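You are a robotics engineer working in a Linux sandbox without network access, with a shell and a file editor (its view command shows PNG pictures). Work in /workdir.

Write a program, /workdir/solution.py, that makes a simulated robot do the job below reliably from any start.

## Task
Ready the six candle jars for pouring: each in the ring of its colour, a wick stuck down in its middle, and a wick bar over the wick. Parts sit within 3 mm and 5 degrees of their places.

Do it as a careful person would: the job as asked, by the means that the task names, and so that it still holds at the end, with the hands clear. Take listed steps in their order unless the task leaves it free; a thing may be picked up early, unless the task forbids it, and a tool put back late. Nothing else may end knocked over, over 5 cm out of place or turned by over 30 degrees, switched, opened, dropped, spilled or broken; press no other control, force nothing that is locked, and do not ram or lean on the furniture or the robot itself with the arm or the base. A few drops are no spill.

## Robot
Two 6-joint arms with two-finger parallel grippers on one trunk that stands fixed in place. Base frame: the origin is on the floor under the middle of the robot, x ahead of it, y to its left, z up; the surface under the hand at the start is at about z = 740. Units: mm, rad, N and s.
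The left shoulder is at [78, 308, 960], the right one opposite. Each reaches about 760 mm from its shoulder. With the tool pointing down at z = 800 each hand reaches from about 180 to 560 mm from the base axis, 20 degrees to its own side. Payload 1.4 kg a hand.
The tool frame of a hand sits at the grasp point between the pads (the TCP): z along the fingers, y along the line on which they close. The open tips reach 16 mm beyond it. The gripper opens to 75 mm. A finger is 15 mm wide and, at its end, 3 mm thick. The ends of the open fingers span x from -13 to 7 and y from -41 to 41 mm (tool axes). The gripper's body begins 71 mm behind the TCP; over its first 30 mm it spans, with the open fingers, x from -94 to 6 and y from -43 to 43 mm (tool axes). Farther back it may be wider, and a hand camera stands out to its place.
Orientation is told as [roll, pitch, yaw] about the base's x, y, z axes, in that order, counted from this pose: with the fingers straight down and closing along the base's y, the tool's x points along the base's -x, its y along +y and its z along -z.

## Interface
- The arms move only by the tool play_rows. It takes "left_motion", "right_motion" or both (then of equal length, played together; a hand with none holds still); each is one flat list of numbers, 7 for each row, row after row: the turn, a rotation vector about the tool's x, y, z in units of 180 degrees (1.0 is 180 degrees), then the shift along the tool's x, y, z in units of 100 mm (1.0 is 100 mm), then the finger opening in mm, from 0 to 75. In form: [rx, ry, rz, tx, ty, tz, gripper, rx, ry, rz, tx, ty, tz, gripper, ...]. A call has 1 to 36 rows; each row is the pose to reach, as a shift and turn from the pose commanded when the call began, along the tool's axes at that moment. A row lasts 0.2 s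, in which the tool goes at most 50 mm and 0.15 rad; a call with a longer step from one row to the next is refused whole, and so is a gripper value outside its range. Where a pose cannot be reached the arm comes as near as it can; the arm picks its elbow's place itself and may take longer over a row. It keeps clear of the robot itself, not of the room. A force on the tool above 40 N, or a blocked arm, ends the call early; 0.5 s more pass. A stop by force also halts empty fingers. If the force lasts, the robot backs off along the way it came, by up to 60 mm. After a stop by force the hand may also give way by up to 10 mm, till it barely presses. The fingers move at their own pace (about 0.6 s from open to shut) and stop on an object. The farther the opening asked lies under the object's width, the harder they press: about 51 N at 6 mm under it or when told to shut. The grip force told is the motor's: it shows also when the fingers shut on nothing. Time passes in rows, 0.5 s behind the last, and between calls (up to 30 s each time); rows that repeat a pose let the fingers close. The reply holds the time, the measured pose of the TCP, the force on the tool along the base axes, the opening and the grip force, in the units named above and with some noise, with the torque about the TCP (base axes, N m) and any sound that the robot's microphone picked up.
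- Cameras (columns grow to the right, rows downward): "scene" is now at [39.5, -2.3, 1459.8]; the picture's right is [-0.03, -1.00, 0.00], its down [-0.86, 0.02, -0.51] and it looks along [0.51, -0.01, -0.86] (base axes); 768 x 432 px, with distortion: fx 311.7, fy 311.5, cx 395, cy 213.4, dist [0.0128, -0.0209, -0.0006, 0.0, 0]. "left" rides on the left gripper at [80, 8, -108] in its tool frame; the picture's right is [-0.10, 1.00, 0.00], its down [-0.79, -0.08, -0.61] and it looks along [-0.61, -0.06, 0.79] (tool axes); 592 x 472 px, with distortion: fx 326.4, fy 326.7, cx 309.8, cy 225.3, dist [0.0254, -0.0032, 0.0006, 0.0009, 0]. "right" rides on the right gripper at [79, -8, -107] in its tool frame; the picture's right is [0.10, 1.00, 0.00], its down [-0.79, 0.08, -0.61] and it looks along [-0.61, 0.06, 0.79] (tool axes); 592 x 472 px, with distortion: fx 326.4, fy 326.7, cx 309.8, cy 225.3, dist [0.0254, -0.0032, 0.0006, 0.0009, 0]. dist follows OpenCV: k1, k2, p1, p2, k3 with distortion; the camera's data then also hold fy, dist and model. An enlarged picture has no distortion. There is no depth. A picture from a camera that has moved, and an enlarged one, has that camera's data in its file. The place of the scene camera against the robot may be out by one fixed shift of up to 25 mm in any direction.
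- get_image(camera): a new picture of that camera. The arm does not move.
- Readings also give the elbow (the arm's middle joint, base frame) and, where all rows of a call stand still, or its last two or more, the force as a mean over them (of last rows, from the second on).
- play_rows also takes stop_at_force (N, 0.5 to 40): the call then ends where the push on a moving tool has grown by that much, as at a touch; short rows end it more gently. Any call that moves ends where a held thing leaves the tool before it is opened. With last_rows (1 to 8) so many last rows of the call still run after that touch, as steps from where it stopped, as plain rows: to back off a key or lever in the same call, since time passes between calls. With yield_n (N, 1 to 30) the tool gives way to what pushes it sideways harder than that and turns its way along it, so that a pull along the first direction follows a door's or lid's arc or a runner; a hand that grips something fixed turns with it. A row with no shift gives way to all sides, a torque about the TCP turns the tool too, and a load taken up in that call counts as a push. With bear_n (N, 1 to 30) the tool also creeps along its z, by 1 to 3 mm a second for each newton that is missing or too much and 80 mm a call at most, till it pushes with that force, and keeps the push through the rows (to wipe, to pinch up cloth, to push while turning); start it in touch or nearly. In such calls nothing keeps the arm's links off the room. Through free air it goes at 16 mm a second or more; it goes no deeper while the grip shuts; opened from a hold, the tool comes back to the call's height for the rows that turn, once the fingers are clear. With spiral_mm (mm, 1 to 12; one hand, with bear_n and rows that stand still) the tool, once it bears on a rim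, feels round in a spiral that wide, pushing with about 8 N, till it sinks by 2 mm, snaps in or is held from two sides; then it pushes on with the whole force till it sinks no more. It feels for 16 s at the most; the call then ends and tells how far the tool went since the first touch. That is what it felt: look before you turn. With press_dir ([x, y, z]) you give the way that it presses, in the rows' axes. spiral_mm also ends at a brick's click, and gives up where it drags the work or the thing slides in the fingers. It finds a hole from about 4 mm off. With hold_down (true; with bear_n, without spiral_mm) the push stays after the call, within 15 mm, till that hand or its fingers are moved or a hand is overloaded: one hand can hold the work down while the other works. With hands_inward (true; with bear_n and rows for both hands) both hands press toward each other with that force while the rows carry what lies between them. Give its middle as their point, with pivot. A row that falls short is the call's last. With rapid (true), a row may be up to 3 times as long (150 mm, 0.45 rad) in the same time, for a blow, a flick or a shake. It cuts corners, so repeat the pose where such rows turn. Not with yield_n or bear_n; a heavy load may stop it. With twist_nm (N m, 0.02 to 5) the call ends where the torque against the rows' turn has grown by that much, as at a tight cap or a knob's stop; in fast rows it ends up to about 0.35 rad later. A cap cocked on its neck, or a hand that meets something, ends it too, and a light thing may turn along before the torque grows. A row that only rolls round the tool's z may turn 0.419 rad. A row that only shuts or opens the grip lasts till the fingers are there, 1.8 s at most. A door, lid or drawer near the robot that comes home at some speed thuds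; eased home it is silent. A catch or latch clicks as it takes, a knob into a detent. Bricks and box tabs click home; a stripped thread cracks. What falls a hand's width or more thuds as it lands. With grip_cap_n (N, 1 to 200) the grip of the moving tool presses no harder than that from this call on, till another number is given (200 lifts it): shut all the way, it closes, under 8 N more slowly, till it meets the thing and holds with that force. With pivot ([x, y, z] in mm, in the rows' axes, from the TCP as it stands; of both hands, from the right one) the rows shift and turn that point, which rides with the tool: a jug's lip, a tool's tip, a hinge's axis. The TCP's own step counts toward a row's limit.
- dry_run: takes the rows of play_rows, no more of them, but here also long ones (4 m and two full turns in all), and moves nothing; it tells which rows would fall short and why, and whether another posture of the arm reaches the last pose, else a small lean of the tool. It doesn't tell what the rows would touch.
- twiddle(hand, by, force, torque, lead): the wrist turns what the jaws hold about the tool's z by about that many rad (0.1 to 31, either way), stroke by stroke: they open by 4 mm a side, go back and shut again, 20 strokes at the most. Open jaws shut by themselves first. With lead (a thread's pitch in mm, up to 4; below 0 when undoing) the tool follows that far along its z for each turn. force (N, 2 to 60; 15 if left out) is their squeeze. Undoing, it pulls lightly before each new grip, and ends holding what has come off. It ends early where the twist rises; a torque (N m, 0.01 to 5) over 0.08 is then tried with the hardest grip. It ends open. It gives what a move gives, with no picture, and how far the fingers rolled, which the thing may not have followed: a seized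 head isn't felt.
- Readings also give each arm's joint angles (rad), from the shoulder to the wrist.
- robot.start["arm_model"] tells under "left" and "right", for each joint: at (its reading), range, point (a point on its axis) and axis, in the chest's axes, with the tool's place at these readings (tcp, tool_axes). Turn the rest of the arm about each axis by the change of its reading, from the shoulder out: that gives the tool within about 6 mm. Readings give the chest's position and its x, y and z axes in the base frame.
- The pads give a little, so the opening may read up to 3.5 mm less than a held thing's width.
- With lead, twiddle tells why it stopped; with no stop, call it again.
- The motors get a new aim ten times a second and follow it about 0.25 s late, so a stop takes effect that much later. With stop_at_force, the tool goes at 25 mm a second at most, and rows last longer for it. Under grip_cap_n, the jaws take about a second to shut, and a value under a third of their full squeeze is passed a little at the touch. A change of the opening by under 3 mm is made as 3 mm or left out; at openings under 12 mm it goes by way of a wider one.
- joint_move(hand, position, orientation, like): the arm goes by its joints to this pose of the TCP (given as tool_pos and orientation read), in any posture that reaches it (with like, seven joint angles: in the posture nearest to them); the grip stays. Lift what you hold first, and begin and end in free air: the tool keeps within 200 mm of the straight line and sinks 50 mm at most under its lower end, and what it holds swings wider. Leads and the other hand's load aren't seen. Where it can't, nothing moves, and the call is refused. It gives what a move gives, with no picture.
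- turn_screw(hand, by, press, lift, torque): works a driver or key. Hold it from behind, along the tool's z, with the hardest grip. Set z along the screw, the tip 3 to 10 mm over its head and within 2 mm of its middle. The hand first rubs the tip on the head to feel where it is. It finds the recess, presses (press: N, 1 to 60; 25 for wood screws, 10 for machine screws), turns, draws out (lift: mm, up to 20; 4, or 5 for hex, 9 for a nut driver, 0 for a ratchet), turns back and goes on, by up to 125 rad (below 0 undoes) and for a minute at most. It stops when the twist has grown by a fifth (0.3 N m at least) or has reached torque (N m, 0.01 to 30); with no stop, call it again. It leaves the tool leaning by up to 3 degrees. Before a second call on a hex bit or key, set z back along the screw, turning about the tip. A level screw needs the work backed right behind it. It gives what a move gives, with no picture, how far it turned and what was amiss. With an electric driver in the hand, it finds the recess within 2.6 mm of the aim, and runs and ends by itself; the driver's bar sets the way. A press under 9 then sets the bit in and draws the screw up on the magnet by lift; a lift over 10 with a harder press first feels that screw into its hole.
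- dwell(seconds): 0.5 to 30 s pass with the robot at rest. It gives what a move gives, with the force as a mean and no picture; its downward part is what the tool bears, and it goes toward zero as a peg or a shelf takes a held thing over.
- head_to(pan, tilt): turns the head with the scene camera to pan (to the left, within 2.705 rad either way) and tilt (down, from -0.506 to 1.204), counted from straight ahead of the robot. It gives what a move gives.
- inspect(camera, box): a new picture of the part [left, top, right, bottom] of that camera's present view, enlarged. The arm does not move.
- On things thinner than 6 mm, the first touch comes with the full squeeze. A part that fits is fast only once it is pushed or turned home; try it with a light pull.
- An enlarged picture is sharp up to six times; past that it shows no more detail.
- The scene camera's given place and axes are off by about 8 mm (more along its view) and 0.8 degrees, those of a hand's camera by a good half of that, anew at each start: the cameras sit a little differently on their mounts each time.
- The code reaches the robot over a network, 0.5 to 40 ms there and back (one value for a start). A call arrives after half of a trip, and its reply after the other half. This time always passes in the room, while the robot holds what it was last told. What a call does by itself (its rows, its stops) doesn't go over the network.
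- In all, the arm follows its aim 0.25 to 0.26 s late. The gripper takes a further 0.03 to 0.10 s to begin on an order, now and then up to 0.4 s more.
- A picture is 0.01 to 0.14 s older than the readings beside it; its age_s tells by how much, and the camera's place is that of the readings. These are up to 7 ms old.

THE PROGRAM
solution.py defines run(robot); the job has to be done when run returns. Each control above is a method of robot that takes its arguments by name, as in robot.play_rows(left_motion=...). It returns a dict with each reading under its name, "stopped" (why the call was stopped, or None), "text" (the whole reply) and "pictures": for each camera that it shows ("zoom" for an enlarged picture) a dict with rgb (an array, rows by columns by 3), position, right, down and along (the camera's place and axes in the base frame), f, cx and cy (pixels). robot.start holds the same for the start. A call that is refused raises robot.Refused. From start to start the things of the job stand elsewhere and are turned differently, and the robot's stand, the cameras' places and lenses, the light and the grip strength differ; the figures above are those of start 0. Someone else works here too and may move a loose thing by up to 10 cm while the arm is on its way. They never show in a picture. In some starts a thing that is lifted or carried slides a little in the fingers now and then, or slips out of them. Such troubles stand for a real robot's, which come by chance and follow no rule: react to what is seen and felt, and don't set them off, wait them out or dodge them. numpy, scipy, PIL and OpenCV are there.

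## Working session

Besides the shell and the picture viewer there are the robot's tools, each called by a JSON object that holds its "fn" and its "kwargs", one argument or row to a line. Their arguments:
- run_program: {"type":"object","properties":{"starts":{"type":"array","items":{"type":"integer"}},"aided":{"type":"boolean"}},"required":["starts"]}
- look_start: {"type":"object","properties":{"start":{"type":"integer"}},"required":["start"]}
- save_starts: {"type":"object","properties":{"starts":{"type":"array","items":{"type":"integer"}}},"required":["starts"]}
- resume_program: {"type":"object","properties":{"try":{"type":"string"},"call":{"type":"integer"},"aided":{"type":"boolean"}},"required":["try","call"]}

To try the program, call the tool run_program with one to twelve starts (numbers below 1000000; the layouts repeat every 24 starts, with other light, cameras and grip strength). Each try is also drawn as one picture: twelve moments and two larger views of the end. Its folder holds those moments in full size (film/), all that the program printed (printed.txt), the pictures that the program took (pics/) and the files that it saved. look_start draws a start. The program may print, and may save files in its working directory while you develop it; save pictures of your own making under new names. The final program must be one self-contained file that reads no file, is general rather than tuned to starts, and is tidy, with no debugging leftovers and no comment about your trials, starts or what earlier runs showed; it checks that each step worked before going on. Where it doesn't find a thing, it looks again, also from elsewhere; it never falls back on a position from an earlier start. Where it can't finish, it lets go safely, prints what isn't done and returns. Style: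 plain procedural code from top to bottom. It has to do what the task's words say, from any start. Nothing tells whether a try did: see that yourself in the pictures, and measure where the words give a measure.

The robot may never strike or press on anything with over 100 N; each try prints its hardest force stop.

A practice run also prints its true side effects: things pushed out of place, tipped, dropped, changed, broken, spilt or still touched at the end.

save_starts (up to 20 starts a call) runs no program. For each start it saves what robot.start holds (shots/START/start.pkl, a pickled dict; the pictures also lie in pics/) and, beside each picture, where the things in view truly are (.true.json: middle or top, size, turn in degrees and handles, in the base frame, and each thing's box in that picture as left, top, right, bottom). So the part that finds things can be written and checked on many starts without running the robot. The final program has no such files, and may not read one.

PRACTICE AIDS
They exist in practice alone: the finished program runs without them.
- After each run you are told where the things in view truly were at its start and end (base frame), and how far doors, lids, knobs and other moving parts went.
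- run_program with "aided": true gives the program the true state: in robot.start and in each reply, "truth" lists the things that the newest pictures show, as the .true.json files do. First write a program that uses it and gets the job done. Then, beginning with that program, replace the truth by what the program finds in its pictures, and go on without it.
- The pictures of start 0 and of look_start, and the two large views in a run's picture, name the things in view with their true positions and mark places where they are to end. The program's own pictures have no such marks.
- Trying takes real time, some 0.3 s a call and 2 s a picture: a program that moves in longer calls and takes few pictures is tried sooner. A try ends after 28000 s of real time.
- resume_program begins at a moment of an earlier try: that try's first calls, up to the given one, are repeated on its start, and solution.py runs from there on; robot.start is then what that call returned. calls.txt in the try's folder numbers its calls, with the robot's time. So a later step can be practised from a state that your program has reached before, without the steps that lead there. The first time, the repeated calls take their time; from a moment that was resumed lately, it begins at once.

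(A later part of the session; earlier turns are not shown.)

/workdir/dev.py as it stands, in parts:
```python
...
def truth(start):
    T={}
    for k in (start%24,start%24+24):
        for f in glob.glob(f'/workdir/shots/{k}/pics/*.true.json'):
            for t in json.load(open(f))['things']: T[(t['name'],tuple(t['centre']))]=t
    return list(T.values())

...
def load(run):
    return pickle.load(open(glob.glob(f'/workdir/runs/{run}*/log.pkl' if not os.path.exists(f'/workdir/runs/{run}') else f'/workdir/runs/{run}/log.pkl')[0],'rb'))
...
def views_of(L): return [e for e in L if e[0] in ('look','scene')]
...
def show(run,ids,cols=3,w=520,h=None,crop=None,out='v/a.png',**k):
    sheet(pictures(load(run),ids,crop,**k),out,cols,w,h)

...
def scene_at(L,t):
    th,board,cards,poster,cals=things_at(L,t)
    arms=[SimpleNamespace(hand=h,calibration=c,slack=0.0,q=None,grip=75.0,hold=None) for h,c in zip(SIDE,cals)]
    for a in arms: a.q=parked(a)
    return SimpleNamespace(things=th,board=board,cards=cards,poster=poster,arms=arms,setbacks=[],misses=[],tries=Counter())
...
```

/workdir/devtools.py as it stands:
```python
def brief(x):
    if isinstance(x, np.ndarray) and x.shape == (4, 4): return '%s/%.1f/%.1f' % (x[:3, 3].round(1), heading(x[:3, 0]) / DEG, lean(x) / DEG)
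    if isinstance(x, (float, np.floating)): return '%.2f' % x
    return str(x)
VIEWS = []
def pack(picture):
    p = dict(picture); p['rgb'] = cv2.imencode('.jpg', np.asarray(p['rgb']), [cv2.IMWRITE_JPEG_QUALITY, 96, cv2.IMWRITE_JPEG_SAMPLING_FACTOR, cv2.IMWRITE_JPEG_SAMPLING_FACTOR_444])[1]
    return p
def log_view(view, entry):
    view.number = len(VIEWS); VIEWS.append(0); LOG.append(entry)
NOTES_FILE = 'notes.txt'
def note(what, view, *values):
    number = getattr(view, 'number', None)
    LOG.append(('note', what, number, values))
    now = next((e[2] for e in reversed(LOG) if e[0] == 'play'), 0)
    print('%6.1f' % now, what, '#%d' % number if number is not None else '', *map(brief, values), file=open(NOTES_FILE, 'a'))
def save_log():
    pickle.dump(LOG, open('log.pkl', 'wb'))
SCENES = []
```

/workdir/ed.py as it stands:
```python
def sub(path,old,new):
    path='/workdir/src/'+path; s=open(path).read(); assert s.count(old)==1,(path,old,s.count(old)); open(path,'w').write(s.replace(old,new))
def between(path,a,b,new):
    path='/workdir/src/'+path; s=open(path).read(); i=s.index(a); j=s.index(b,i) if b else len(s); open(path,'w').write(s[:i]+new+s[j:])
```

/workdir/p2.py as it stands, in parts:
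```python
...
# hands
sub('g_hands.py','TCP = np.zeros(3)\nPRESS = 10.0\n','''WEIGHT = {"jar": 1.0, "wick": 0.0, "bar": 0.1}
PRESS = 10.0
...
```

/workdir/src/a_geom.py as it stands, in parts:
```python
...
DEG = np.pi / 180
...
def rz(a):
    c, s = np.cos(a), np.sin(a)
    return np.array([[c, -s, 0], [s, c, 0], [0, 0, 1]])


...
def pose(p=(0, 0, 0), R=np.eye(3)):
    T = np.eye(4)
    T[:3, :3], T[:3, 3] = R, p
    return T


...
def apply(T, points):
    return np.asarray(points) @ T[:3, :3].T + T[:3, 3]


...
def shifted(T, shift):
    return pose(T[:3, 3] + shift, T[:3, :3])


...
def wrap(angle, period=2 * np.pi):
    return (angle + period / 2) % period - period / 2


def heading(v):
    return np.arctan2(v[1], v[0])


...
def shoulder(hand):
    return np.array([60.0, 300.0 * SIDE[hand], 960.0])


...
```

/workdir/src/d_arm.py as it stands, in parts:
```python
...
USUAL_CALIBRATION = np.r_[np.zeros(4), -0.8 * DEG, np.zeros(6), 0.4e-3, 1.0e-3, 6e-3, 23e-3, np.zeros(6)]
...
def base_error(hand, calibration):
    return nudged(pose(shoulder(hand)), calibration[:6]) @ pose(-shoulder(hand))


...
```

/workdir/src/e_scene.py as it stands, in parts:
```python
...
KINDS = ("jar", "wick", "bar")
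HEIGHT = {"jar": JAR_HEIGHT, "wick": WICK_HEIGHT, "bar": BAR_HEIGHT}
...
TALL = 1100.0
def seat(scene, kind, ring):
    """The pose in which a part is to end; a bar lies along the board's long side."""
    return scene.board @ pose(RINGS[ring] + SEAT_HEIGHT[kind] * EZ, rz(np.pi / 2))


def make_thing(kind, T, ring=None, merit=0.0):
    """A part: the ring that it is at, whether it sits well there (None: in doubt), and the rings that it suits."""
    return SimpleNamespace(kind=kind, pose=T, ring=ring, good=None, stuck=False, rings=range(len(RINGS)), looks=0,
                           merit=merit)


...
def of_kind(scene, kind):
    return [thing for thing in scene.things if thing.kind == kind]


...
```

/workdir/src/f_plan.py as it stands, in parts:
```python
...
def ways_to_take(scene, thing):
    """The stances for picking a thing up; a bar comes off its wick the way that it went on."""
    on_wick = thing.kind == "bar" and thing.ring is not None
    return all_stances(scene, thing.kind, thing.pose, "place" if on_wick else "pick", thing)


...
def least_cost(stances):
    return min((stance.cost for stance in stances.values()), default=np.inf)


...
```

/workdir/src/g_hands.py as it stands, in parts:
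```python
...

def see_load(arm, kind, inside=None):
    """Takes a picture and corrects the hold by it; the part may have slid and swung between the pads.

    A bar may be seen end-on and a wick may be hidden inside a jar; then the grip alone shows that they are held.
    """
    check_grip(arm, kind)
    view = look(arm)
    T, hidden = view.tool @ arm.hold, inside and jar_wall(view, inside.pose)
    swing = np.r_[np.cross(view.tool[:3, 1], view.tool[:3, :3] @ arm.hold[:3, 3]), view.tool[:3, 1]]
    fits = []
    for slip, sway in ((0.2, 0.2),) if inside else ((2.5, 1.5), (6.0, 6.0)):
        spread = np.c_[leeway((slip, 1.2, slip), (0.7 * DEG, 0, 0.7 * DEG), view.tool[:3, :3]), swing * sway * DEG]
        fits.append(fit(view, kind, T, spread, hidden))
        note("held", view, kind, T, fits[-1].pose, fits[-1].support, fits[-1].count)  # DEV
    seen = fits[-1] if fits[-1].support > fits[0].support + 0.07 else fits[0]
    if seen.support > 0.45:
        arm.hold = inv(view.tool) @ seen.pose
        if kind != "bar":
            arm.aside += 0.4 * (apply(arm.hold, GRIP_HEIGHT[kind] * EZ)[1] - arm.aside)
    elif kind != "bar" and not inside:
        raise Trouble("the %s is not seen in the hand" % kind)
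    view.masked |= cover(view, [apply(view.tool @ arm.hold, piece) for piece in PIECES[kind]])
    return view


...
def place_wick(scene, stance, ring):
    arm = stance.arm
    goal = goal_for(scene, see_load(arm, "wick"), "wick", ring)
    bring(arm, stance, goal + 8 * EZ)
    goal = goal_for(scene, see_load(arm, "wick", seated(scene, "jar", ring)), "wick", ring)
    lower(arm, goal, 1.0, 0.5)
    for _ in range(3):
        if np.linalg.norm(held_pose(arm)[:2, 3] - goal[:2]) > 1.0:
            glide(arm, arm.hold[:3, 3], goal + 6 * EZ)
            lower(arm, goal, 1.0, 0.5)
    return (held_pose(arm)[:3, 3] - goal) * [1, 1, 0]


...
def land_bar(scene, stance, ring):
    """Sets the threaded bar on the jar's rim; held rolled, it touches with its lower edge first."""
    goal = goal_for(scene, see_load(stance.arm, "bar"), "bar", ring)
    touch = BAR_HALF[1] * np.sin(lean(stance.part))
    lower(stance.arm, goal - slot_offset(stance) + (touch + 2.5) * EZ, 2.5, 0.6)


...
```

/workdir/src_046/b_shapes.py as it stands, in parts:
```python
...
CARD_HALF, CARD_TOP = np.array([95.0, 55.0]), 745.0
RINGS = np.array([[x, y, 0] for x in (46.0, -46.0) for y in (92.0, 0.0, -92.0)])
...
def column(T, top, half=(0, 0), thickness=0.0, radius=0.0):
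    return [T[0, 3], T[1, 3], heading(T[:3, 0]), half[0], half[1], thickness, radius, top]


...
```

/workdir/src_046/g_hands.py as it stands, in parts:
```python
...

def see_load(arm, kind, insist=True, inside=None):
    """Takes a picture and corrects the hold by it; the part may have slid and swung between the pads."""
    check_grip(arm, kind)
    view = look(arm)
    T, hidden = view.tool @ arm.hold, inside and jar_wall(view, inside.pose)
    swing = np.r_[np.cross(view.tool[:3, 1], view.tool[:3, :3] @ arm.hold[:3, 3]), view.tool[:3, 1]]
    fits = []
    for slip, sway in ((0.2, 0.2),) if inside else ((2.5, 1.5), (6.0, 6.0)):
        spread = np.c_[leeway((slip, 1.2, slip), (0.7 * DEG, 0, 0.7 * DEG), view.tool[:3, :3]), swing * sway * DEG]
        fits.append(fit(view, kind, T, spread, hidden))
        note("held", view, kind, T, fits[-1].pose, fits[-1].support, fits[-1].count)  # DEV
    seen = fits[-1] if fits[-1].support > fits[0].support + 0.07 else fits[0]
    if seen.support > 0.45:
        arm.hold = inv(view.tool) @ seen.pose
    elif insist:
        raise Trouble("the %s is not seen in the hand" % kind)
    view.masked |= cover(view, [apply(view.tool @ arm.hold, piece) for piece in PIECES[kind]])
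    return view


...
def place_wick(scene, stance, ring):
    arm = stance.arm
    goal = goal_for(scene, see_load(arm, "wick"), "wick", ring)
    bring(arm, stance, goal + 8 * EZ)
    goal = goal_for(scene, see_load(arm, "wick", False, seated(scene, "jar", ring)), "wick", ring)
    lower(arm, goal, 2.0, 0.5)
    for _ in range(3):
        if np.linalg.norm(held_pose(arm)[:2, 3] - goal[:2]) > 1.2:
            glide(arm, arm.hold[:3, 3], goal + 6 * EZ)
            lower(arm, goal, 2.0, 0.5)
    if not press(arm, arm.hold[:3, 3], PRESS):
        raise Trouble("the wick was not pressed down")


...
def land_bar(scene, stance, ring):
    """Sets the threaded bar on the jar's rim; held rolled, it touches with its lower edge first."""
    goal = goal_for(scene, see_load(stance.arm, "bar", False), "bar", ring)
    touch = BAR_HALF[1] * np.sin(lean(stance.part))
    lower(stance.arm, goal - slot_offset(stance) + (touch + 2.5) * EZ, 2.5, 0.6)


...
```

View /workdir/v/a.png

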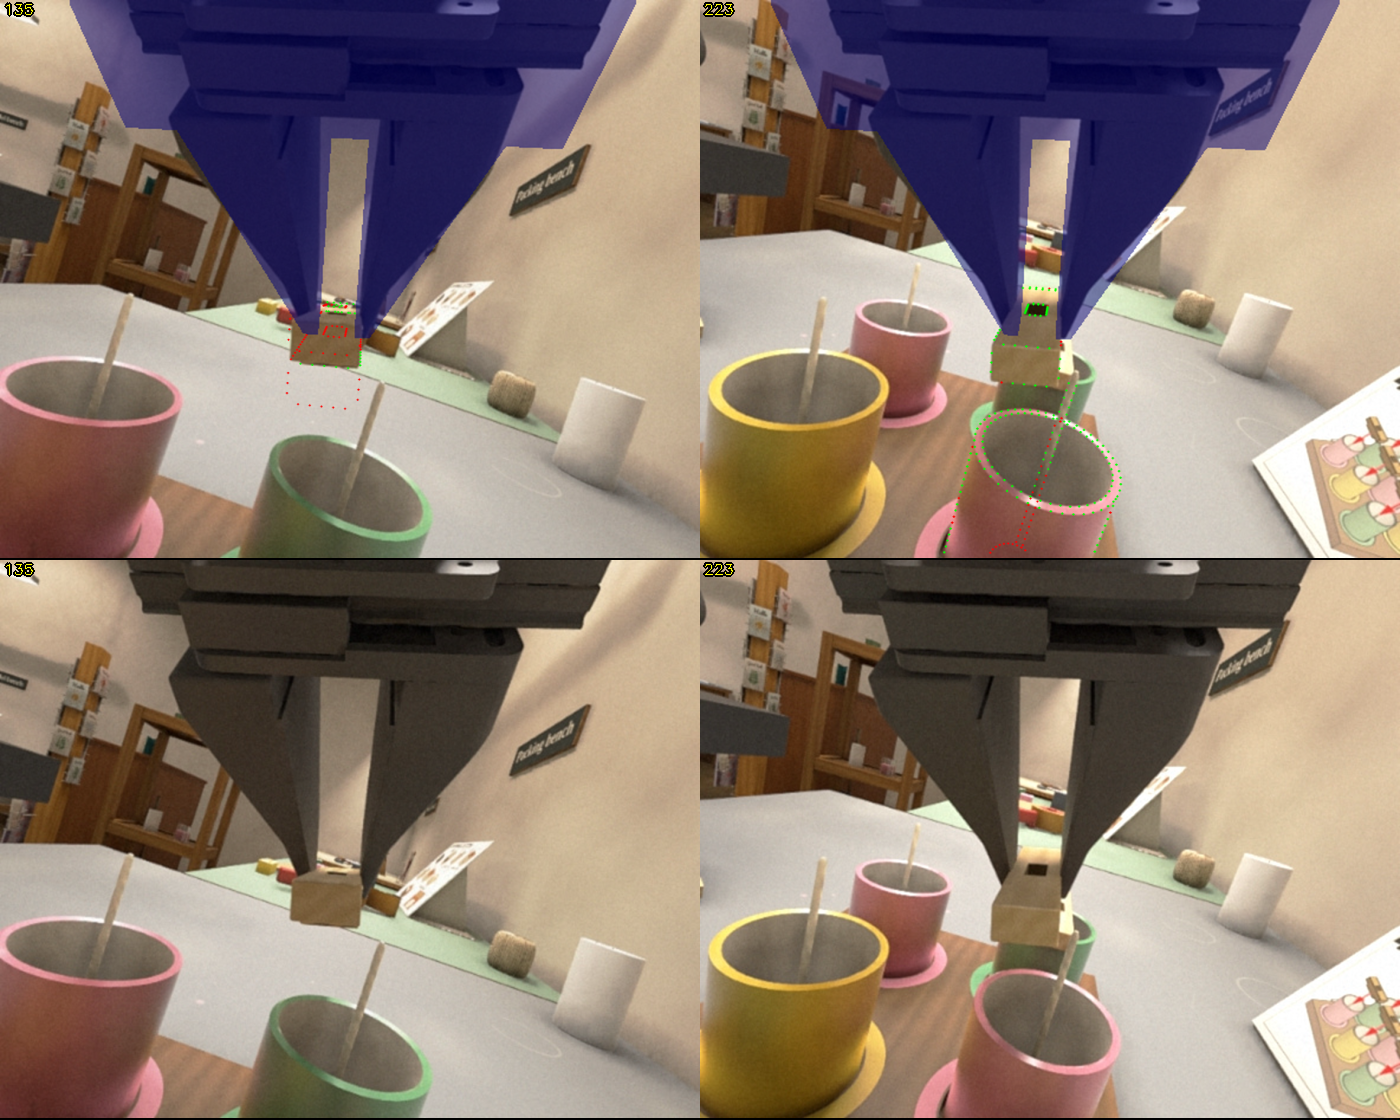

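```bash
cd /workdir && python3 - <<'EOF'
from ed import *
sub('g_hands.py','def see_load(arm, kind, insist=True, inside=None):\n    """Takes a picture and corrects the hold by it; the part may have slid and swung between the pads."""',
'def see_load(arm, kind, inside=None):\n    """Takes a picture and corrects the hold by it; the part may have slid and swung between the pads.\n\n    A bar may be seen end-on and a wick may be hidden inside a jar; then the grip alone shows that they are held.\n    """')
sub('g_hands.py','    elif insist:\n','    elif kind != "bar" and not inside:\n')
sub('g_hands.py','see_load(arm, "wick", False, seated','see_load(arm, "wick", seated')
sub('g_hands.py','see_load(stance.arm, "bar", False)','see_load(stance.arm, "bar")')
EOF
grep -n "dragged\|pinch " runs/022_start*/notes.txt | cut -c1-140; grep -v "seat \|perch\|measure\|board \|confirm" runs/022_start20/notes.txt | awk '$1>630' | head -24 | cut -c1-200; echo;  grep -v "seat \|perch\|measure\|board \|confirm" runs/022_start4/notes.txt | awk '$1>1040' | grep -v "held\|aimed\|sunk" | head -50 | cut -c1-200
```

```text
runs/022_start20/notes.txt:820: 907.6 pinch  16.00
runs/022_start4/notes.txt:1307:1068.2 pinch  16.20
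runs/022_start4/notes.txt:1778:1278.6 dragged  [-71.38  25.84 -15.31] [ 8.2 -2.  -3.9]
runs/022_start5/notes.txt:1682:1151.0 pinch  16.10
runs/022_start8/notes.txt:1441:1272.0 pinch  16.30
runs/022_start8/notes.txt:2276:1637.2 dragged  [-74.53 -27.6  -13.4 ] [ 4.3  1.7 -1.9]
runs/022_start8/notes.txt:2340:1661.5 pinch  16.30
 631.4 press  [ 447.37 -215.56  756.81] [-2.5 -0.2  9. ]
 632.8 eased  [ 447.49 -215.67  757.35] [8.7 2.8 1.9]
 635.8 CHECK  wick 5 0.06
 640.4 SURVEY  [0, 1, 6] 98 s
 640.4 MOVE  bar [ 608.1 -458.9  740. ]/174.4/0.0 0 right 19.12 [ 604.1 -458.5  759.5]/174.4/140.0 [536.1 -35.  827.2]/-82.1/139.0
 648.8 pick #161 bar [ 608.1 -458.9  740. ]/174.4/0.0 [ 608.9 -461.8  740.4]/174.6/0.0 0.91
 653.7 reached  [ 2.25 -0.37  4.75]
 655.8 grip  bar [10.97  0.   16.64] 16.10
 662.9 held #162 bar [526.1 -29.9 852. ]/89.5/11.0 [525.9 -29.2 851.3]/89.5/10.8 0.96 57
 662.9 held #162 bar [526.1 -29.9 852. ]/89.5/11.0 [525.9 -29.4 851.4]/89.6/10.8 0.98 45
 670.7 aimed  0.69 [0.25 0.4  4.23]
 671.8 sunk  [ 0.98  0.27 -5.74] 8.48
 684.0 aimed  0.41 [3.69 4.1  9.97]
 685.3 sunk  [-1.44 -0.58 -1.94] 0.74
 691.5 SURVEY  [0, 1, 6] 105 s
 691.5 MOVE  bar [287.9 -71.5 740. ]/39.4/0.0 0 left 23.34 [290.9 -68.9 759.5]/39.4/140.0 [536.1 -27.  827.2]/81.4/139.0
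 701.7 pick #166 bar [287.9 -71.5 740. ]/39.4/0.0 [288.1 -69.6 740. ]/39.3/0.0 0.94
 706.3 reached  [ 1.65 -1.54  2.74]
 707.5 grip  bar [11.24  0.   19.69] 15.80
 713.2 held #167 bar [519.4 -31.9 849. ]/-90.4/10.1 [519.8 -34.6 848.3]/-90.1/9.9 0.88 48
 713.2 held #167 bar [519.4 -31.9 849. ]/-90.4/10.1 [519.7 -35.1 848.1]/-90.1/9.9 0.88 48
 716.7 aimed  0.46 [ 1.47 -0.42  9.66]
 718.2 sunk  [ 0.56  0.01 -5.14] 9.60
 719.7 held #168 bar [542.3 -30.6 818.6]/-90.2/9.9 [542.3 -30.3 818.4]/-89.9/9.9 0.82 49

1045.4 CHECK  bar 3 0.20
1051.4 SURVEY  [0, 0, 2] 125 s
1051.4 MOVE  bar [ 719.  -255.9  740. ]/55.3/0.0 None right 6.83 [ 719.  -255.9  759.5]/-164.7/129.0 None
1062.0 pick #209 bar [ 719.  -255.9  740. ]/55.3/0.0 [ 719.1 -255.8  740. ]/55.2/0.0 0.95
1066.7 reached  [0.38 0.83 0.67]
1068.2 pinch  16.20
1075.2 SURVEY  [0, 0, 2] 130 s
1075.2 MOVE  bar [ 717.2 -254.9  740. ]/14.3/0.0 4 right 20.86 [ 705.6 -257.8  759.5]/-165.7/140.0 [533.7 -89.4 827.5]/-90.8/140.0
1083.8 pick #213 bar [ 717.2 -254.9  740. ]/14.3/0.0 [ 718.2 -254.7  740. ]/14.7/0.0 0.92
1088.7 reached  [1.31 0.62 2.67]
1089.8 grip  bar [ 3.26  0.   21.74] 16.40
1108.7 CHECK  bar 4 0.14
1114.9 SURVEY  [0, 0, 1] 135 s
1114.9 DOUBT  wick 4
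1123.5 CHECK  wick 4 0.56
1129.6 SURVEY  [0, 0, 1] 139 s
1129.6 DOUBT  wick 4
1137.9 CHECK  wick 4 0.89
1144.0 SURVEY  [0, 0, 1] 142 s
1144.0 MOVE  bar [534.1 -77.7 807.7]/89.7/0.1 None right 8.16 [531.7 -81.7 827. ]/-88.5/163.5 [426.9 -12.6 759.5]/-140.0/165.0
1158.6 reached  [ 0.48  0.81 -0.68]
1159.7 grip  bar [ 1.7   0.   19.57] 16.40
1174.5 SURVEY  [0, 0, 2] 147 s
1174.5 MOVE  wick [533.2 -74.8 758. ]/89.2/0.0 4 right 4.06 [533.2 -74.8 828. ]/-169.6/155.0 [533.9 -77.4 828. ]/-154.8/155.0
1186.7 reached  [0.85 0.81 1.  ]
1187.8 grip  wick [29.23  0.   63.14] 1.70
1211.0 press  [532.73 -79.28 756.5 ] [-1.6 -0.8  8.1]
1212.3 eased  [533.94 -78.74 757.72] [-4.3 -1.4  1.7]
1215.2 CHECK  wick 4 0.03
1220.5 SURVEY  [0, 0, 2] 151 s
1220.5 MOVE  bar [427.9 -11.8 740. ]/39.6/0.0 4 right 8.01 [424.8 -14.3 759.5]/-140.4/165.0 [531.5 -81.3 827.4]/-88.9/163.5
1228.1 pick #239 bar [427.9 -11.8 740. ]/39.6/0.0 [428.  -11.8 739.5]/39.6/0.0 0.97
1232.5 reached  [1.25 0.43 2.41]
1233.7 grip  bar [ 3.17  0.   21.74] 16.20
1253.6 CHECK  bar 4 0.43
1259.6 SURVEY  [0, 0, 1] 156 s
1259.6 MOVE  bar [ 728.  -508.8  740. ]/10.3/0.0 None right 14.55 [ 700.8 -509.1  765.9]/72.1/128.0 None
1269.5 pick #246 bar [ 728.  -508.8  740. ]/10.3/0.0 [ 728.  -509.9  739.9]/10.3/0.0 0.91
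1274.5 reached  [0.99 0.5  2.92]
1278.6 dragged  [-71.38  25.84 -15.31] [ 8.2 -2.  -3.9]
1284.0 SURVEY  [0, 0, 0] 164 s
1284.0 SEARCH #250 bar
1284.0 SEARCH #251 bar
1284.0 SEARCH #253 bar
1284.0 SEARCH #255 bar
1284.0 SEARCH #256 bar
1284.0 SEARCH #257 bar
1297.6 SEARCH #258 bar
1302.0 SEARCH #259 bar
```

```bash
cd /workdir && python3 - <<'EOF'
from dev import *
L=load('022_start4')
for e in L:
    if e[0]=='play' and 1269<e[2]<1284:
        print(e[2],e[5],e[7],[(t['centre'],t.get('turn'),t.get('tilt')) for t in e[8].get('truth') or [] if 'bar' in t['name'] and t['centre'][1]<-400])
V=views_of(L)
show('022_start4',[246,249,255,257],2,640,400)
L=load('022_start8')
for e in L:
    if e[0]=='play' and 1628<e[2]<1665:
        print(e[2],e[5],e[7],[(t['centre'],t.get('turn'),t.get('tilt')) for t in e[8].get('truth') or [] if 'bar' in t['name'] and t['centre'][2]<770])
EOF
grep -v "seat \|perch\|measure\|board \|confirm" runs/022_start8/notes.txt | awk '$1>1600' | grep -v "held\|aimed\|sunk" | head -22 | cut -c1-200
```

```text
1269.5 [-13.    4.6   4. ] None []
1272.1 [-4.7  2.7  1.7] None []
1273.0 [-3.3  0.5 -0.1] None []
1274.5 [-1.3 -0.1  1.4] None []
1276.0 [-3.6  1.2  2.6] None []
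1278.6 [ 8.2 -2.  -3.9] None []
1280.1 [ 3.2 -1.3 -2.5] None []
1628.5 [ 0.3 -0.8  2. ] None [([626.0, -79.0, 747.0], None, 0)]
1631.1 [0.9 0.4 2.1] None [([626.0, -79.0, 747.0], None, 0)]
1632.0 [-1.5 -0.5  0.4] None [([626.0, -79.0, 747.0], None, 0)]
1633.3 [-5.4 -1.7  1.1] None [([626.0, -79.0, 747.0], None, 0)]
1634.7 [1.2 0.  1.7] None [([626.0, -79.0, 747.0], None, 0)]
1637.2 [ 4.3  1.7 -1.9] None [([611.0, -110.0, 747.0], None, 180)]
1638.8 [ 1.4  0.2 -3.7] None [([611.0, -110.0, 747.0], None, 180)]
1642.8 [ 0.8  0.5 -1.9] None [([611.0, -110.0, 747.0], None, 180)]
1655.1 [-4.1 -1.1  0.6] None [([611.0, -110.0, 747.0], None, 180)]
1657.6 [-4.  -1.1  1.9] None [([611.0, -110.0, 747.0], None, 180)]
1658.6 [-2.9 -0.1 -0.7] None [([611.0, -110.0, 747.0], None, 180)]
1660.0 [-9.9 -3.9  2.2] None [([611.0, -110.0, 747.0], None, 180)]
1661.5 [-1.4 -1.2  1.1] None [([626.0, -108.0, 748.0], None, 179)]
1662.7 [-0.7 -0.2  0. ] None [([626.0, -108.0, 747.0], None, 180)]
1664.2 [-6.3 -2.8 -1.8] None [([626.0, -108.0, 747.0], None, 180)]
1613.5 CHECK  bar 4 0.35
1619.6 SURVEY  [0, 0, 1] 220 s
1619.6 MOVE  bar [642.  -79.3 740. ]/3.0/0.0 None right 12.24 [618.  -85.2 768.3]/111.2/140.0 None
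1628.5 pick #377 bar [642.  -79.3 740. ]/3.0/0.0 [641.5 -78.9 739. ]/3.2/0.0 0.85
1633.3 reached  [ 1.22 -0.18  1.19]
1637.2 dragged  [-74.53 -27.6  -13.4 ] [ 4.3  1.7 -1.9]
1642.8 SURVEY  [0, 0, 1] 228 s
1642.8 MOVE  bar [ 623.5 -110.5  740. ]/130.1/0.0 None right 2.69 [ 623.5 -110.5  759.5]/-174.9/147.0 None
1655.1 pick #382 bar [ 623.5 -110.5  740. ]/130.1/0.0 [ 624.7 -111.9  740.2]/129.9/0.0 0.53
1660.0 reached  [0.69 0.64 0.13]
1661.5 pinch  16.30
1668.4 SURVEY  [0, 0, 0] 236 s
1668.4 SEARCH #394 bar
1668.4 SEARCH #398 bar
1668.4 SEARCH #402 bar
1668.4 SEARCH #403 bar
1668.4 SEARCH #404 bar
1668.4 MOVE  bar [ 638.4 -108.7  740. ]/4.3/0.0 5 right 10.62 [ 634.4 -109.   759.5]/-175.7/147.0 [489.4  -6.6 827.5]/-89.9/147.0
1684.8 pick #406 bar [ 638.4 -108.7  740. ]/4.3/0.0 [ 641.  -109.7  739.3]/4.4/0.0 0.82
1689.6 reached  [1.81 0.79 1.87]
1690.9 grip  bar [ 9.01  0.   18.47] 16.30
1706.1 SETBACK  the bar does not go over the wick
```

View /workdir/v/a.png

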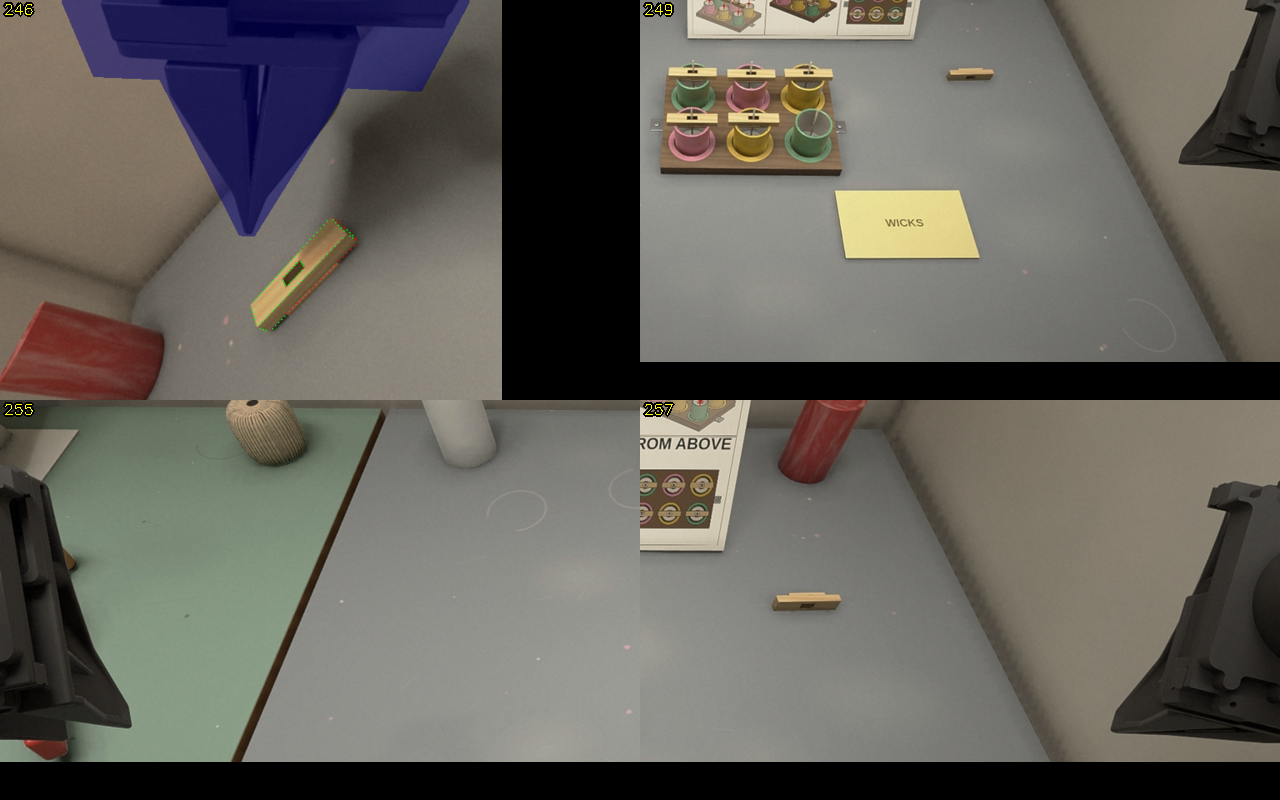

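```bash
cd /workdir && sed -n 70,100p dev.py; cat t26.py | head -30; ls runs | sed 's/_start/ /' | awk '{a[$2%24]=a[$2%24]" "$1} END{for(k in a) print k":"a[k]}' | sort -n | awk '{printf "%s %s %s %s; ", $1,$(NF-2),$(NF-1),$NF}'; echo; ls shots | tr '\n' ' '; nproc
```

```text
    arms=[SimpleNamespace(hand=h,calibration=c,slack=0.0,q=None,grip=75.0,hold=None) for h,c in zip(SIDE,cals)]
    for a in arms: a.q=parked(a)
    return SimpleNamespace(things=th,board=board,cards=cards,poster=poster,arms=arms,setbacks=[],misses=[],tries=Counter())
def list_things(L,t,kind=None):
    for x in things_at(L,t)[0]:
        if kind in (None,x.kind): print(x.kind,brief(x.pose),x.ring,x.good,'m%.1f s%.2f'%(x.merit,getattr(x,'support',0)))
def truth_track(L,name,near,r=150):
    now=0; last=None
    for e in L:
        if e[0]=='play': now=e[2]
        if e[0]=='look' and e[7]:
            for t in e[7]:
                if name in t['name'] and t.get('tilt',0)>3: print(now,t['centre'],t['tilt'])
from dev import *
# plan everything from a first survey, as if each move went well
for run in sys.argv[1:]:
    L=load(run); E=[e for e in L if e[0]=='things']; th,board,cards,poster,cals=pickle.loads(E[0][1])
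    s=scene_at(L,1e9); s.things=th; out=[]; t0=time.process_time()
    for n in range(30):
        m=next(filter(None,(next_move(s,k) for k in KINDS)),None)
        if m is None: break
        t=m.thing; arm=m.pick.arm; arm.q=parked(arm); arm.grip=m.pick.opening
        tl=round(m.pick.hold[1]/DEG) if m.place else 0
        if m.place is None: out.append(('pinch' if m.pick.pull is None else 'drag')+':%d'%m.cost); t.pose=m.pick.part; continue
        roll=lean(m.place.part)/DEG
        out.append('%s%s%s:%d/t%d%s'%(t.kind[0],'-' if m.ring is None else m.ring,arm.hand[0],m.cost,tl,'r%d'%round(roll) if roll>1 else ''))
        if m.ring is None: t.pose=m.place.part
        else: t.pose,t.ring,t.good=seat(s,t.kind,m.ring),m.ring,True
    print(run,'%.0fs'%(time.process_time()-t0),sum(bool(t.good) for t in s.things),' '.join(out))
0: 041 045 048; 1: 041 045 048; 2: 022 045 048; 3: 045 047 048; 4: 020 022 048; 5: 022 045 048; 6: 020 022 048; 7: 022 041 048; 8: 044 046 048; 9: 9: 022 9: 022; 10: 022 045 048; 11: 026 041 045; 12: 022 045 048; 13: 13: 012 041; 14: 14: 041 14: 041; 15: 15: 041 15: 041; 16: 024 025 041; 17: 17: 041 045; 18: 18: 041 18: 041; 19: 022 045 048; 20: 20: 020 022; 21: 21: 041 21: 041; 22: 22: 045 22: 045; 23: 23: 045 23: 045; 
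0 1 10 11 12 13 14 15 16 17 18 19 2 20 21 22 23 24 25 26 27 28 29 3 30 31 32 33 34 35 36 37 38 39 4 5 6 7 8 9 2
```

```bash
cd /workdir && cat > t58.py <<'EOF'
from dev import *
RUNS={}
for k in range(24):
    for r in ('048','045','041','022'):
        if os.path.exists(f'runs/{r}_start{k}/log.pkl'): RUNS[k]=f'{r}_start{k}'; break
firsts={}
for k,run in RUNS.items():
    L=load(run); E=[e for e in L if e[0]=='things']; firsts[k]=E[0][1]
pickle.dump(firsts,open('firsts.pkl','wb')); print(sorted(firsts))
EOF
python3 t58.py; cat >> dev.py <<'EOF'
def first_scene(k):
    return scene_at([('things',pickle.load(open('/workdir/firsts.pkl','rb'))[k])],1e9)
def fill(s,kinds=KINDS[:2]):
    s.things=[t for t in s.things if t.kind not in kinds]
    for kind in kinds:
        for r in range(6):
            t=make_thing(kind,seat(s,kind,r),r); t.good=True; s.things.append(t)
EOF
cat > t59.py <<'EOF'
from dev import *
for k in range(24):
    s=first_scene(k); out=[]
    bars=of_kind(s,'bar'); early=[least_cost(ways_to_take(s,b)) for b in bars]
    far=[least_cost(ways_to_take(s,b)) for b in of_kind(s,'jar')+of_kind(s,'wick')]
    fill(s)
    for b,c0 in zip(bars,early):
        c=least_cost(ways_to_take(s,b))
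        if c>18 or c0>18:
            a=min(s.arms,key=lambda a:np.linalg.norm(b.pose[:2,3]-shoulder(a.hand)[:2])); d=b.pose[:3,3]-apply(base_error(a.hand,a.calibration),shoulder(a.hand))
            out.append('(%d,%d d%d a%d early %.0f late %.0f)'%(*b.pose[:2,3],np.linalg.norm(d[:2]),wrap(heading(b.pose[:3,0])-heading(d),np.pi)/DEG,c0,c))
    print(k,len(bars),len(far),'worst jar/wick %.0f'%max(far),' '.join(out))
EOF
time python3 t59.py
```

```text
Traceback (most recent call last):
  File "/workdir/t58.py", line 8, in <module>
    L=load(run); E=[e for e in L if e[0]=='things']; firsts[k]=E[0][1]
                                                               ~^^^
IndexError: list index out of range
Traceback (most recent call last):
  File "/workdir/t59.py", line 3, in <module>
    s=first_scene(k); out=[]
  File "/workdir/dev.py", line 84, in first_scene
    return scene_at([('things',pickle.load(open('/workdir/firsts.pkl','rb'))[k])],1e9)
                                           ~~~~^^^^^^^^^^^^^^^^^^^^^^^^^^^^
FileNotFoundError: [Errno 2] No such file or directory: '/workdir/firsts.pkl'

real	0m0.589s
user	0m0.755s
sys	0m0.032s
```

```bash
cd /workdir && cat > t58.py <<'EOF'
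from dev import *
firsts={}
for f in sorted(glob.glob('runs/0[1-4]*_start*/log.pkl'),reverse=True):
    k=int(f.split('start')[1].split('/')[0])%24
    if k in firsts: continue
    E=[e for e in pickle.load(open(f,'rb')) if e[0]=='things']
    if E and len(pickle.loads(E[0][1])[0])>=17 and all(t.ring is None for t in pickle.loads(E[0][1])[0]): firsts[k]=E[0][1]; print(k,f[5:8],end='; ')
pickle.dump(firsts,open('firsts.pkl','wb')); print(sorted(firsts))
EOF
python3 t58.py; python3 - <<'EOF'
import json,glob
print(json.load(open(glob.glob('/workdir/shots/4/pics/*scene.true.json')[0]))['things'][:3])
EOF
```

```text
9 022; 8 022; 7 022; 6 022; 5 022; 4 022; 20 022; 2 022; 19 022; 16 022; 12 022; 10 022; 3 020; 1 020; [{'name': 'tabbed wick', 'centre': [362.0, -225.0, 789.0], 'size': [20.0, 20.0, 88.0], 'yaw': -89.0, 'tilt': 0, 'foot_top_z': [745.0, 833.0], 'box': [497, 280, 512, 303]}, {'name': 'wick bar', 'centre': [711.0, -236.0, 747.0], 'size': [76.0, 17.0, 14.0], 'yaw': -124.0, 'tilt': 0, 'foot_top_z': [740.0, 754.0], 'box': [471, 176, 498, 193]}, {'name': 'candle jar', 'centre': [486.0, 209.0, 770.0], 'size': [56.0, 55.0, 60.0], 'yaw': 137.0, 'tilt': 0, 'foot_top_z': [740.0, 800.0], 'box': [304, 227, 327, 259]}]Traceback (most recent call last):
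  File "/workdir/t58.py", line 6, in <module>
    E=[e for e in pickle.load(open(f,'rb')) if e[0]=='things']
                  ~~~~~~~~~~~^^^^^^^^^^^^^^
EOFError: Ran out of input
```

```bash
cd /workdir && cat > t58.py <<'EOF'
from dev import *
KN={'candle jar':'jar','tabbed wick':'wick','wick bar':'bar'}
firsts={}
for k in range(24):
    things=[]; board=None; seenat=[]
    def add(t):
        kind=KN.get(t['name'])
        if kind is None or t.get('tilt',0)>3: return
        c=np.array(t['centre']); z=c[2]-HEIGHT[kind]/2
        if z>746 or sum(x.kind==kind for x in things)>=6 or any(x.kind==kind and np.linalg.norm(x.pose[:2,3]-c[:2])<20 for x in things): return
        things.append(make_thing(kind,pose([c[0],c[1],z],rz(t['yaw']*DEG))))
    for t in truth(k): add(t)
    jars=[]
    for f in sorted(glob.glob(f'runs/0[24]*_start{k}/log.pkl'),reverse=True):
        try: L=pickle.load(open(f,'rb'))
        except Exception: continue
        for e in L:
            for t in (e[8].get('truth') if e[0]=='play' else e[7] if e[0]=='look' else None) or []:
                add(t)
                if t['name']=='candle jar' and t['centre'][2]==782: jars.append(t['centre'])
            if e[0]=='note' and e[1]=='board' and board is None: board=e[3][1]
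        if len(things)==18 and jars and board is not None: break
    if board is None: print(k,'no board'); continue
    if jars:
        R=apply(board,RINGS)[:,:2]; d=[min((np.array(j[:2])-R),key=np.linalg.norm) for j in jars]; board=shifted(board,np.r_[np.median(d,0),0])
    w=np.array([t.pose[:3,3] for t in things if t.kind=='wick']); c,sz,a=cv2.minAreaRect(w[:,:2].astype(np.float32))
    card=pose([*c,CARD_TOP],rz((a+90*(sz[0]<sz[1]))*DEG))
    poster=[column(pose([board[0,3]+260,board[1,3],0]),TALL,(100,160))]
    firsts[k]=pickle.dumps([things,board,[card],poster,[USUAL_CALIBRATION.copy()]*2]); print(k,[sum(t.kind==x for t in things) for x in KINDS],board[:2,3].round(),len(jars)>0,end='; ')
pickle.dump(firsts,open('firsts.pkl','wb'))
EOF
python3 t58.py; sed -i 's/for k in range(24):/for k in sorted(pickle.load(open("firsts.pkl","rb"))):/' t59.py; echo; time python3 t59.py
```

```text
0 [6, 5, 5] [ 521. -111.] True; 1 [6, 6, 5] [519. -10.] True; 2 [6, 5, 6] [520.  90.] True; 3 [6, 6, 5] [521. -10.] True; 4 [6, 6, 6] [570. -60.] True; 5 [6, 6, 6] [520.  39.] True; 6 [6, 6, 6] [571. -60.] True; 7 [6, 6, 6] [ 520. -110.] True; 8 [6, 5, 6] [521.  90.] True; 9 [6, 5, 6] [520.  90.] True; 10 [6, 5, 6] [520. -60.] True; 11 [6, 5, 5] [ 520. -110.] True; 12 [6, 5, 6] [520.  90.] True; 13 [6, 6, 5] [520.  90.] True; 14 [6, 6, 5] [519. -10.] True; 15 [6, 6, 5] [520. -60.] True; 16 [6, 6, 5] [518. -11.] True; 17 [6, 5, 5] [520. -10.] True; 18 [6, 6, 5] [518.  40.] True; 19 [6, 5, 6] [519.  -9.] True; 20 [6, 6, 6] [ 519. -110.] True; 21 [6, 6, 5] [520. -10.] True; 22 [6, 6, 5] [520.  40.] True; 23 [6, 5, 5] [522. -11.] True; 
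0 5 11 worst jar/wick 4 (663,-318 d603 a-83 early inf late inf)
1 5 12 worst jar/wick 1 (698,-96 d669 a74 early inf late inf) (657,-237 d600 a-49 early 8 late inf)
2 6 11 worst jar/wick 4 
3 5 12 worst jar/wick 6 
4 6 12 worst jar/wick 5 (711,-236 d654 a50 early inf late inf)
5 6 12 worst jar/wick 1 (667,-207 d614 a68 early inf late inf) (321,66 d350 a0 early inf late 0)
6 6 12 worst jar/wick 4 
7 6 12 worst jar/wick 6 (655,-245 d597 a61 early inf late inf)
8 6 11 worst jar/wick 11 (746,-289 d686 a40 early inf late inf)
9 6 11 worst jar/wick 3 (620,-157 d577 a-15 early 21 late 6)
10 6 11 worst jar/wick 3 
11 5 11 worst jar/wick 1 (674,-386 d619 a58 early 44 late 44)
12 6 11 worst jar/wick 13 
13 5 12 worst jar/wick 1 (672,-64 d655 a79 early inf late inf)
14 5 12 worst jar/wick inf (684,-144 d643 a-13 early inf late inf)
15 5 12 worst jar/wick 4 
16 5 12 worst jar/wick 9 (751,-310 d691 a33 early 40 late 40)
17 5 11 worst jar/wick 3 (726,-263 d667 a77 early inf late inf) (672,-380 d617 a-82 early inf late inf)
18 5 12 worst jar/wick 2 (658,-114 d626 a-82 early inf late inf)
19 6 11 worst jar/wick 3 (773,-227 d716 a1 early inf late inf)
20 6 12 worst jar/wick 11 (663,-265 d604 a-86 early inf late inf)
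21 5 12 worst jar/wick 3 (667,-193 d616 a86 early inf late inf)
22 5 12 worst jar/wick 6 (667,-20 d668 a81 early inf late inf)
23 5 11 worst jar/wick 4 
real	0m34.844s
user	0m34.961s
sys	0m0.072s
```

```bash
cd /workdir && cat > t58.py <<'EOF'
from dev import *
KN={'candle jar':'jar','tabbed wick':'wick','wick bar':'bar'}
old=pickle.load(open('firsts.pkl','rb')); firsts={}
for k in range(24):
    _,board,cards,poster,cals=pickle.loads(old[k]); things=[]
    for f in sorted(glob.glob(f'runs/0[24]*_start{k}/log.pkl'),reverse=True):
        try: L=pickle.load(open(f,'rb'))
        except Exception: continue
        N=[e for e in L if e[0]=='note']; b=next((e[3][1] for e in N if e[1]=='board'),None)
        first=next((i for i,e in enumerate(N) if e[1]=='MOVE'),None)
        if b is None or first is None: continue
        things=[make_thing(e[3][0],shifted(e[3][2],(board-b)[:3,3])) for e in N[:first] if e[1]=='confirm' and e[3][2] is not None]
        if len(things)==18: break
    firsts[k]=pickle.dumps([things,board,cards,poster,cals]); print(k,[sum(t.kind==x for t in things) for x in KINDS],end='; ')
pickle.dump(firsts,open('firsts.pkl','wb'))
EOF
python3 t58.py; echo; python3 t59.py; grep "MOVE  bar" runs/022_start19/notes.txt | cut -c1-150
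python3 - <<'EOF'
import json,glob,numpy as np
for k in (4,8,13):
  for s in (k,k+24):
    T=json.load(open(glob.glob(f'/workdir/shots/{s}/pics/*scene.true.json')[0]))['things']; print(s,[(t['centre'][:2],t['yaw']) for t in T if 'bar' in t['name']][:3])
EOF
```

```text
0 [6, 6, 6]; 1 [6, 6, 6]; 2 [6, 6, 6]; 3 [6, 6, 6]; 4 [6, 6, 6]; 5 [6, 6, 6]; 6 [6, 6, 6]; 7 [6, 6, 6]; 8 [6, 6, 6]; 9 [6, 6, 6]; 10 [6, 6, 6]; 11 [6, 6, 6]; 12 [5, 6, 6]; 13 [6, 6, 6]; 14 [6, 6, 6]; 15 [6, 6, 6]; 16 [6, 6, 6]; 17 [6, 6, 6]; 18 [6, 6, 6]; 19 [6, 6, 6]; 20 [6, 6, 6]; 21 [6, 6, 6]; 22 [6, 6, 6]; 23 [6, 6, 6]; 
0 6 12 worst jar/wick 4 (666,-316 d607 a-82 early inf late inf)
1 6 12 worst jar/wick 1 (696,-97 d668 a73 early inf late inf) (653,-237 d596 a-49 early 6 late inf)
2 6 12 worst jar/wick 4 
3 6 12 worst jar/wick 6 
4 6 12 worst jar/wick 7 (708,-238 d651 a49 early inf late inf)
5 6 12 worst jar/wick 1 (670,-205 d617 a68 early inf late inf)
6 6 12 worst jar/wick 4 
7 6 12 worst jar/wick 3 (654,-244 d596 a61 early inf late inf) (626,-550 d619 a-88 early inf late inf)
8 6 12 worst jar/wick 10 (747,-289 d688 a39 early inf late inf)
9 6 12 worst jar/wick 3 (620,-156 d578 a-14 early 20 late 6)
10 6 12 worst jar/wick 3 
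11 6 12 worst jar/wick 1 (676,-385 d621 a59 early inf late inf)
12 6 11 worst jar/wick 15 
13 6 12 worst jar/wick 1 (670,-64 d654 a79 early inf late inf)
14 6 12 worst jar/wick inf (684,-143 d643 a-12 early inf late inf)
15 6 12 worst jar/wick 4 (722,-489 d689 a-19 early 24 late 24)
16 6 12 worst jar/wick 5 (756,-305 d696 a35 early inf late inf)
17 6 12 worst jar/wick 3 (724,-263 d665 a77 early inf late inf) (669,-380 d615 a-83 early inf late inf)
18 6 12 worst jar/wick 2 (653,-114 d622 a-83 early inf late inf)
19 6 12 worst jar/wick 4 (768,-230 d711 a0 early inf late inf)
20 6 12 worst jar/wick 11 (751,-563 d739 a-31 early inf late inf) (661,-265 d602 a-86 early inf late inf)
21 6 12 worst jar/wick 3 (666,-193 d616 a85 early inf late inf)
22 6 12 worst jar/wick 6 (666,-19 d668 a81 early inf late inf)
23 6 12 worst jar/wick 3 
 552.7 MOVE  bar [ 589.5 -238.9  740. ]/-1.1/0.0 0 right 24.69 [ 585.5 -238.8  759.5]/178.9/140.0 [562.5  92.  827.1]/-81.2/138.5
 596.0 MOVE  bar [ 635.5 -466.9  740. ]/-3.6/0.0 1 right 10.00 [ 631.5 -466.7  759.5]/176.4/140.0 [563.4  -0.  827.5]/-87.7/139.8
 662.3 MOVE  bar [ 580.  -383.8  740. ]/12.7/0.0 2 right 6.92 [ 576.1 -384.7  759.5]/-167.3/155.0 [561.7 -92.  827.5]/-89.2/154.7
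 699.7 MOVE  bar [ 496.6 -241.8  740. ]/153.2/0.0 3 right 5.41 [ 493.1 -240.   759.5]/153.2/147.0 [474.5  93.6 827.5]/-91.1/147.0
 742.8 MOVE  bar [ 699.7 -258.7  740. ]/174.0/0.0 4 right 7.78 [ 695.7 -258.3  759.5]/174.0/140.0 [472.8   1.6 827.5]/-91.1/140.0
 782.6 MOVE  bar [ 767.9 -216.4  740. ]/5.5/0.0 None right 40.47 [ 748.  -218.3  759.5]/-174.5/129.0 [314.7 -22.9 759.5]/-140.0/129.0
 816.9 MOVE  bar [329.8  -9.9 740. ]/40.4/0.0 5 right 2.22 [326.8 -12.5 759.5]/-139.6/175.0 [471.1 -90.3 827.5]/-91.1/175.0
4 [([711.0, -236.0], -124.0), ([563.0, -295.0], 13.0), ([525.0, -372.0], -3.0)]
28 [([711.0, -236.0], -124.0), ([563.0, -295.0], 13.0), ([525.0, -372.0], -3.0)]
8 [([626.0, -79.0], 3.0), ([539.0, -140.0], -170.0), ([515.0, -251.0], -22.0)]
32 [([626.0, -79.0], 3.0), ([539.0, -140.0], -170.0), ([515.0, -251.0], -22.0)]
13 [([672.0, -64.0], 101.0), ([570.0, -119.0], 8.0), ([663.0, -168.0], 8.0)]
37 [([672.0, -64.0], 101.0), ([570.0, -119.0], 8.0), ([663.0, -168.0], 8.0)]
```

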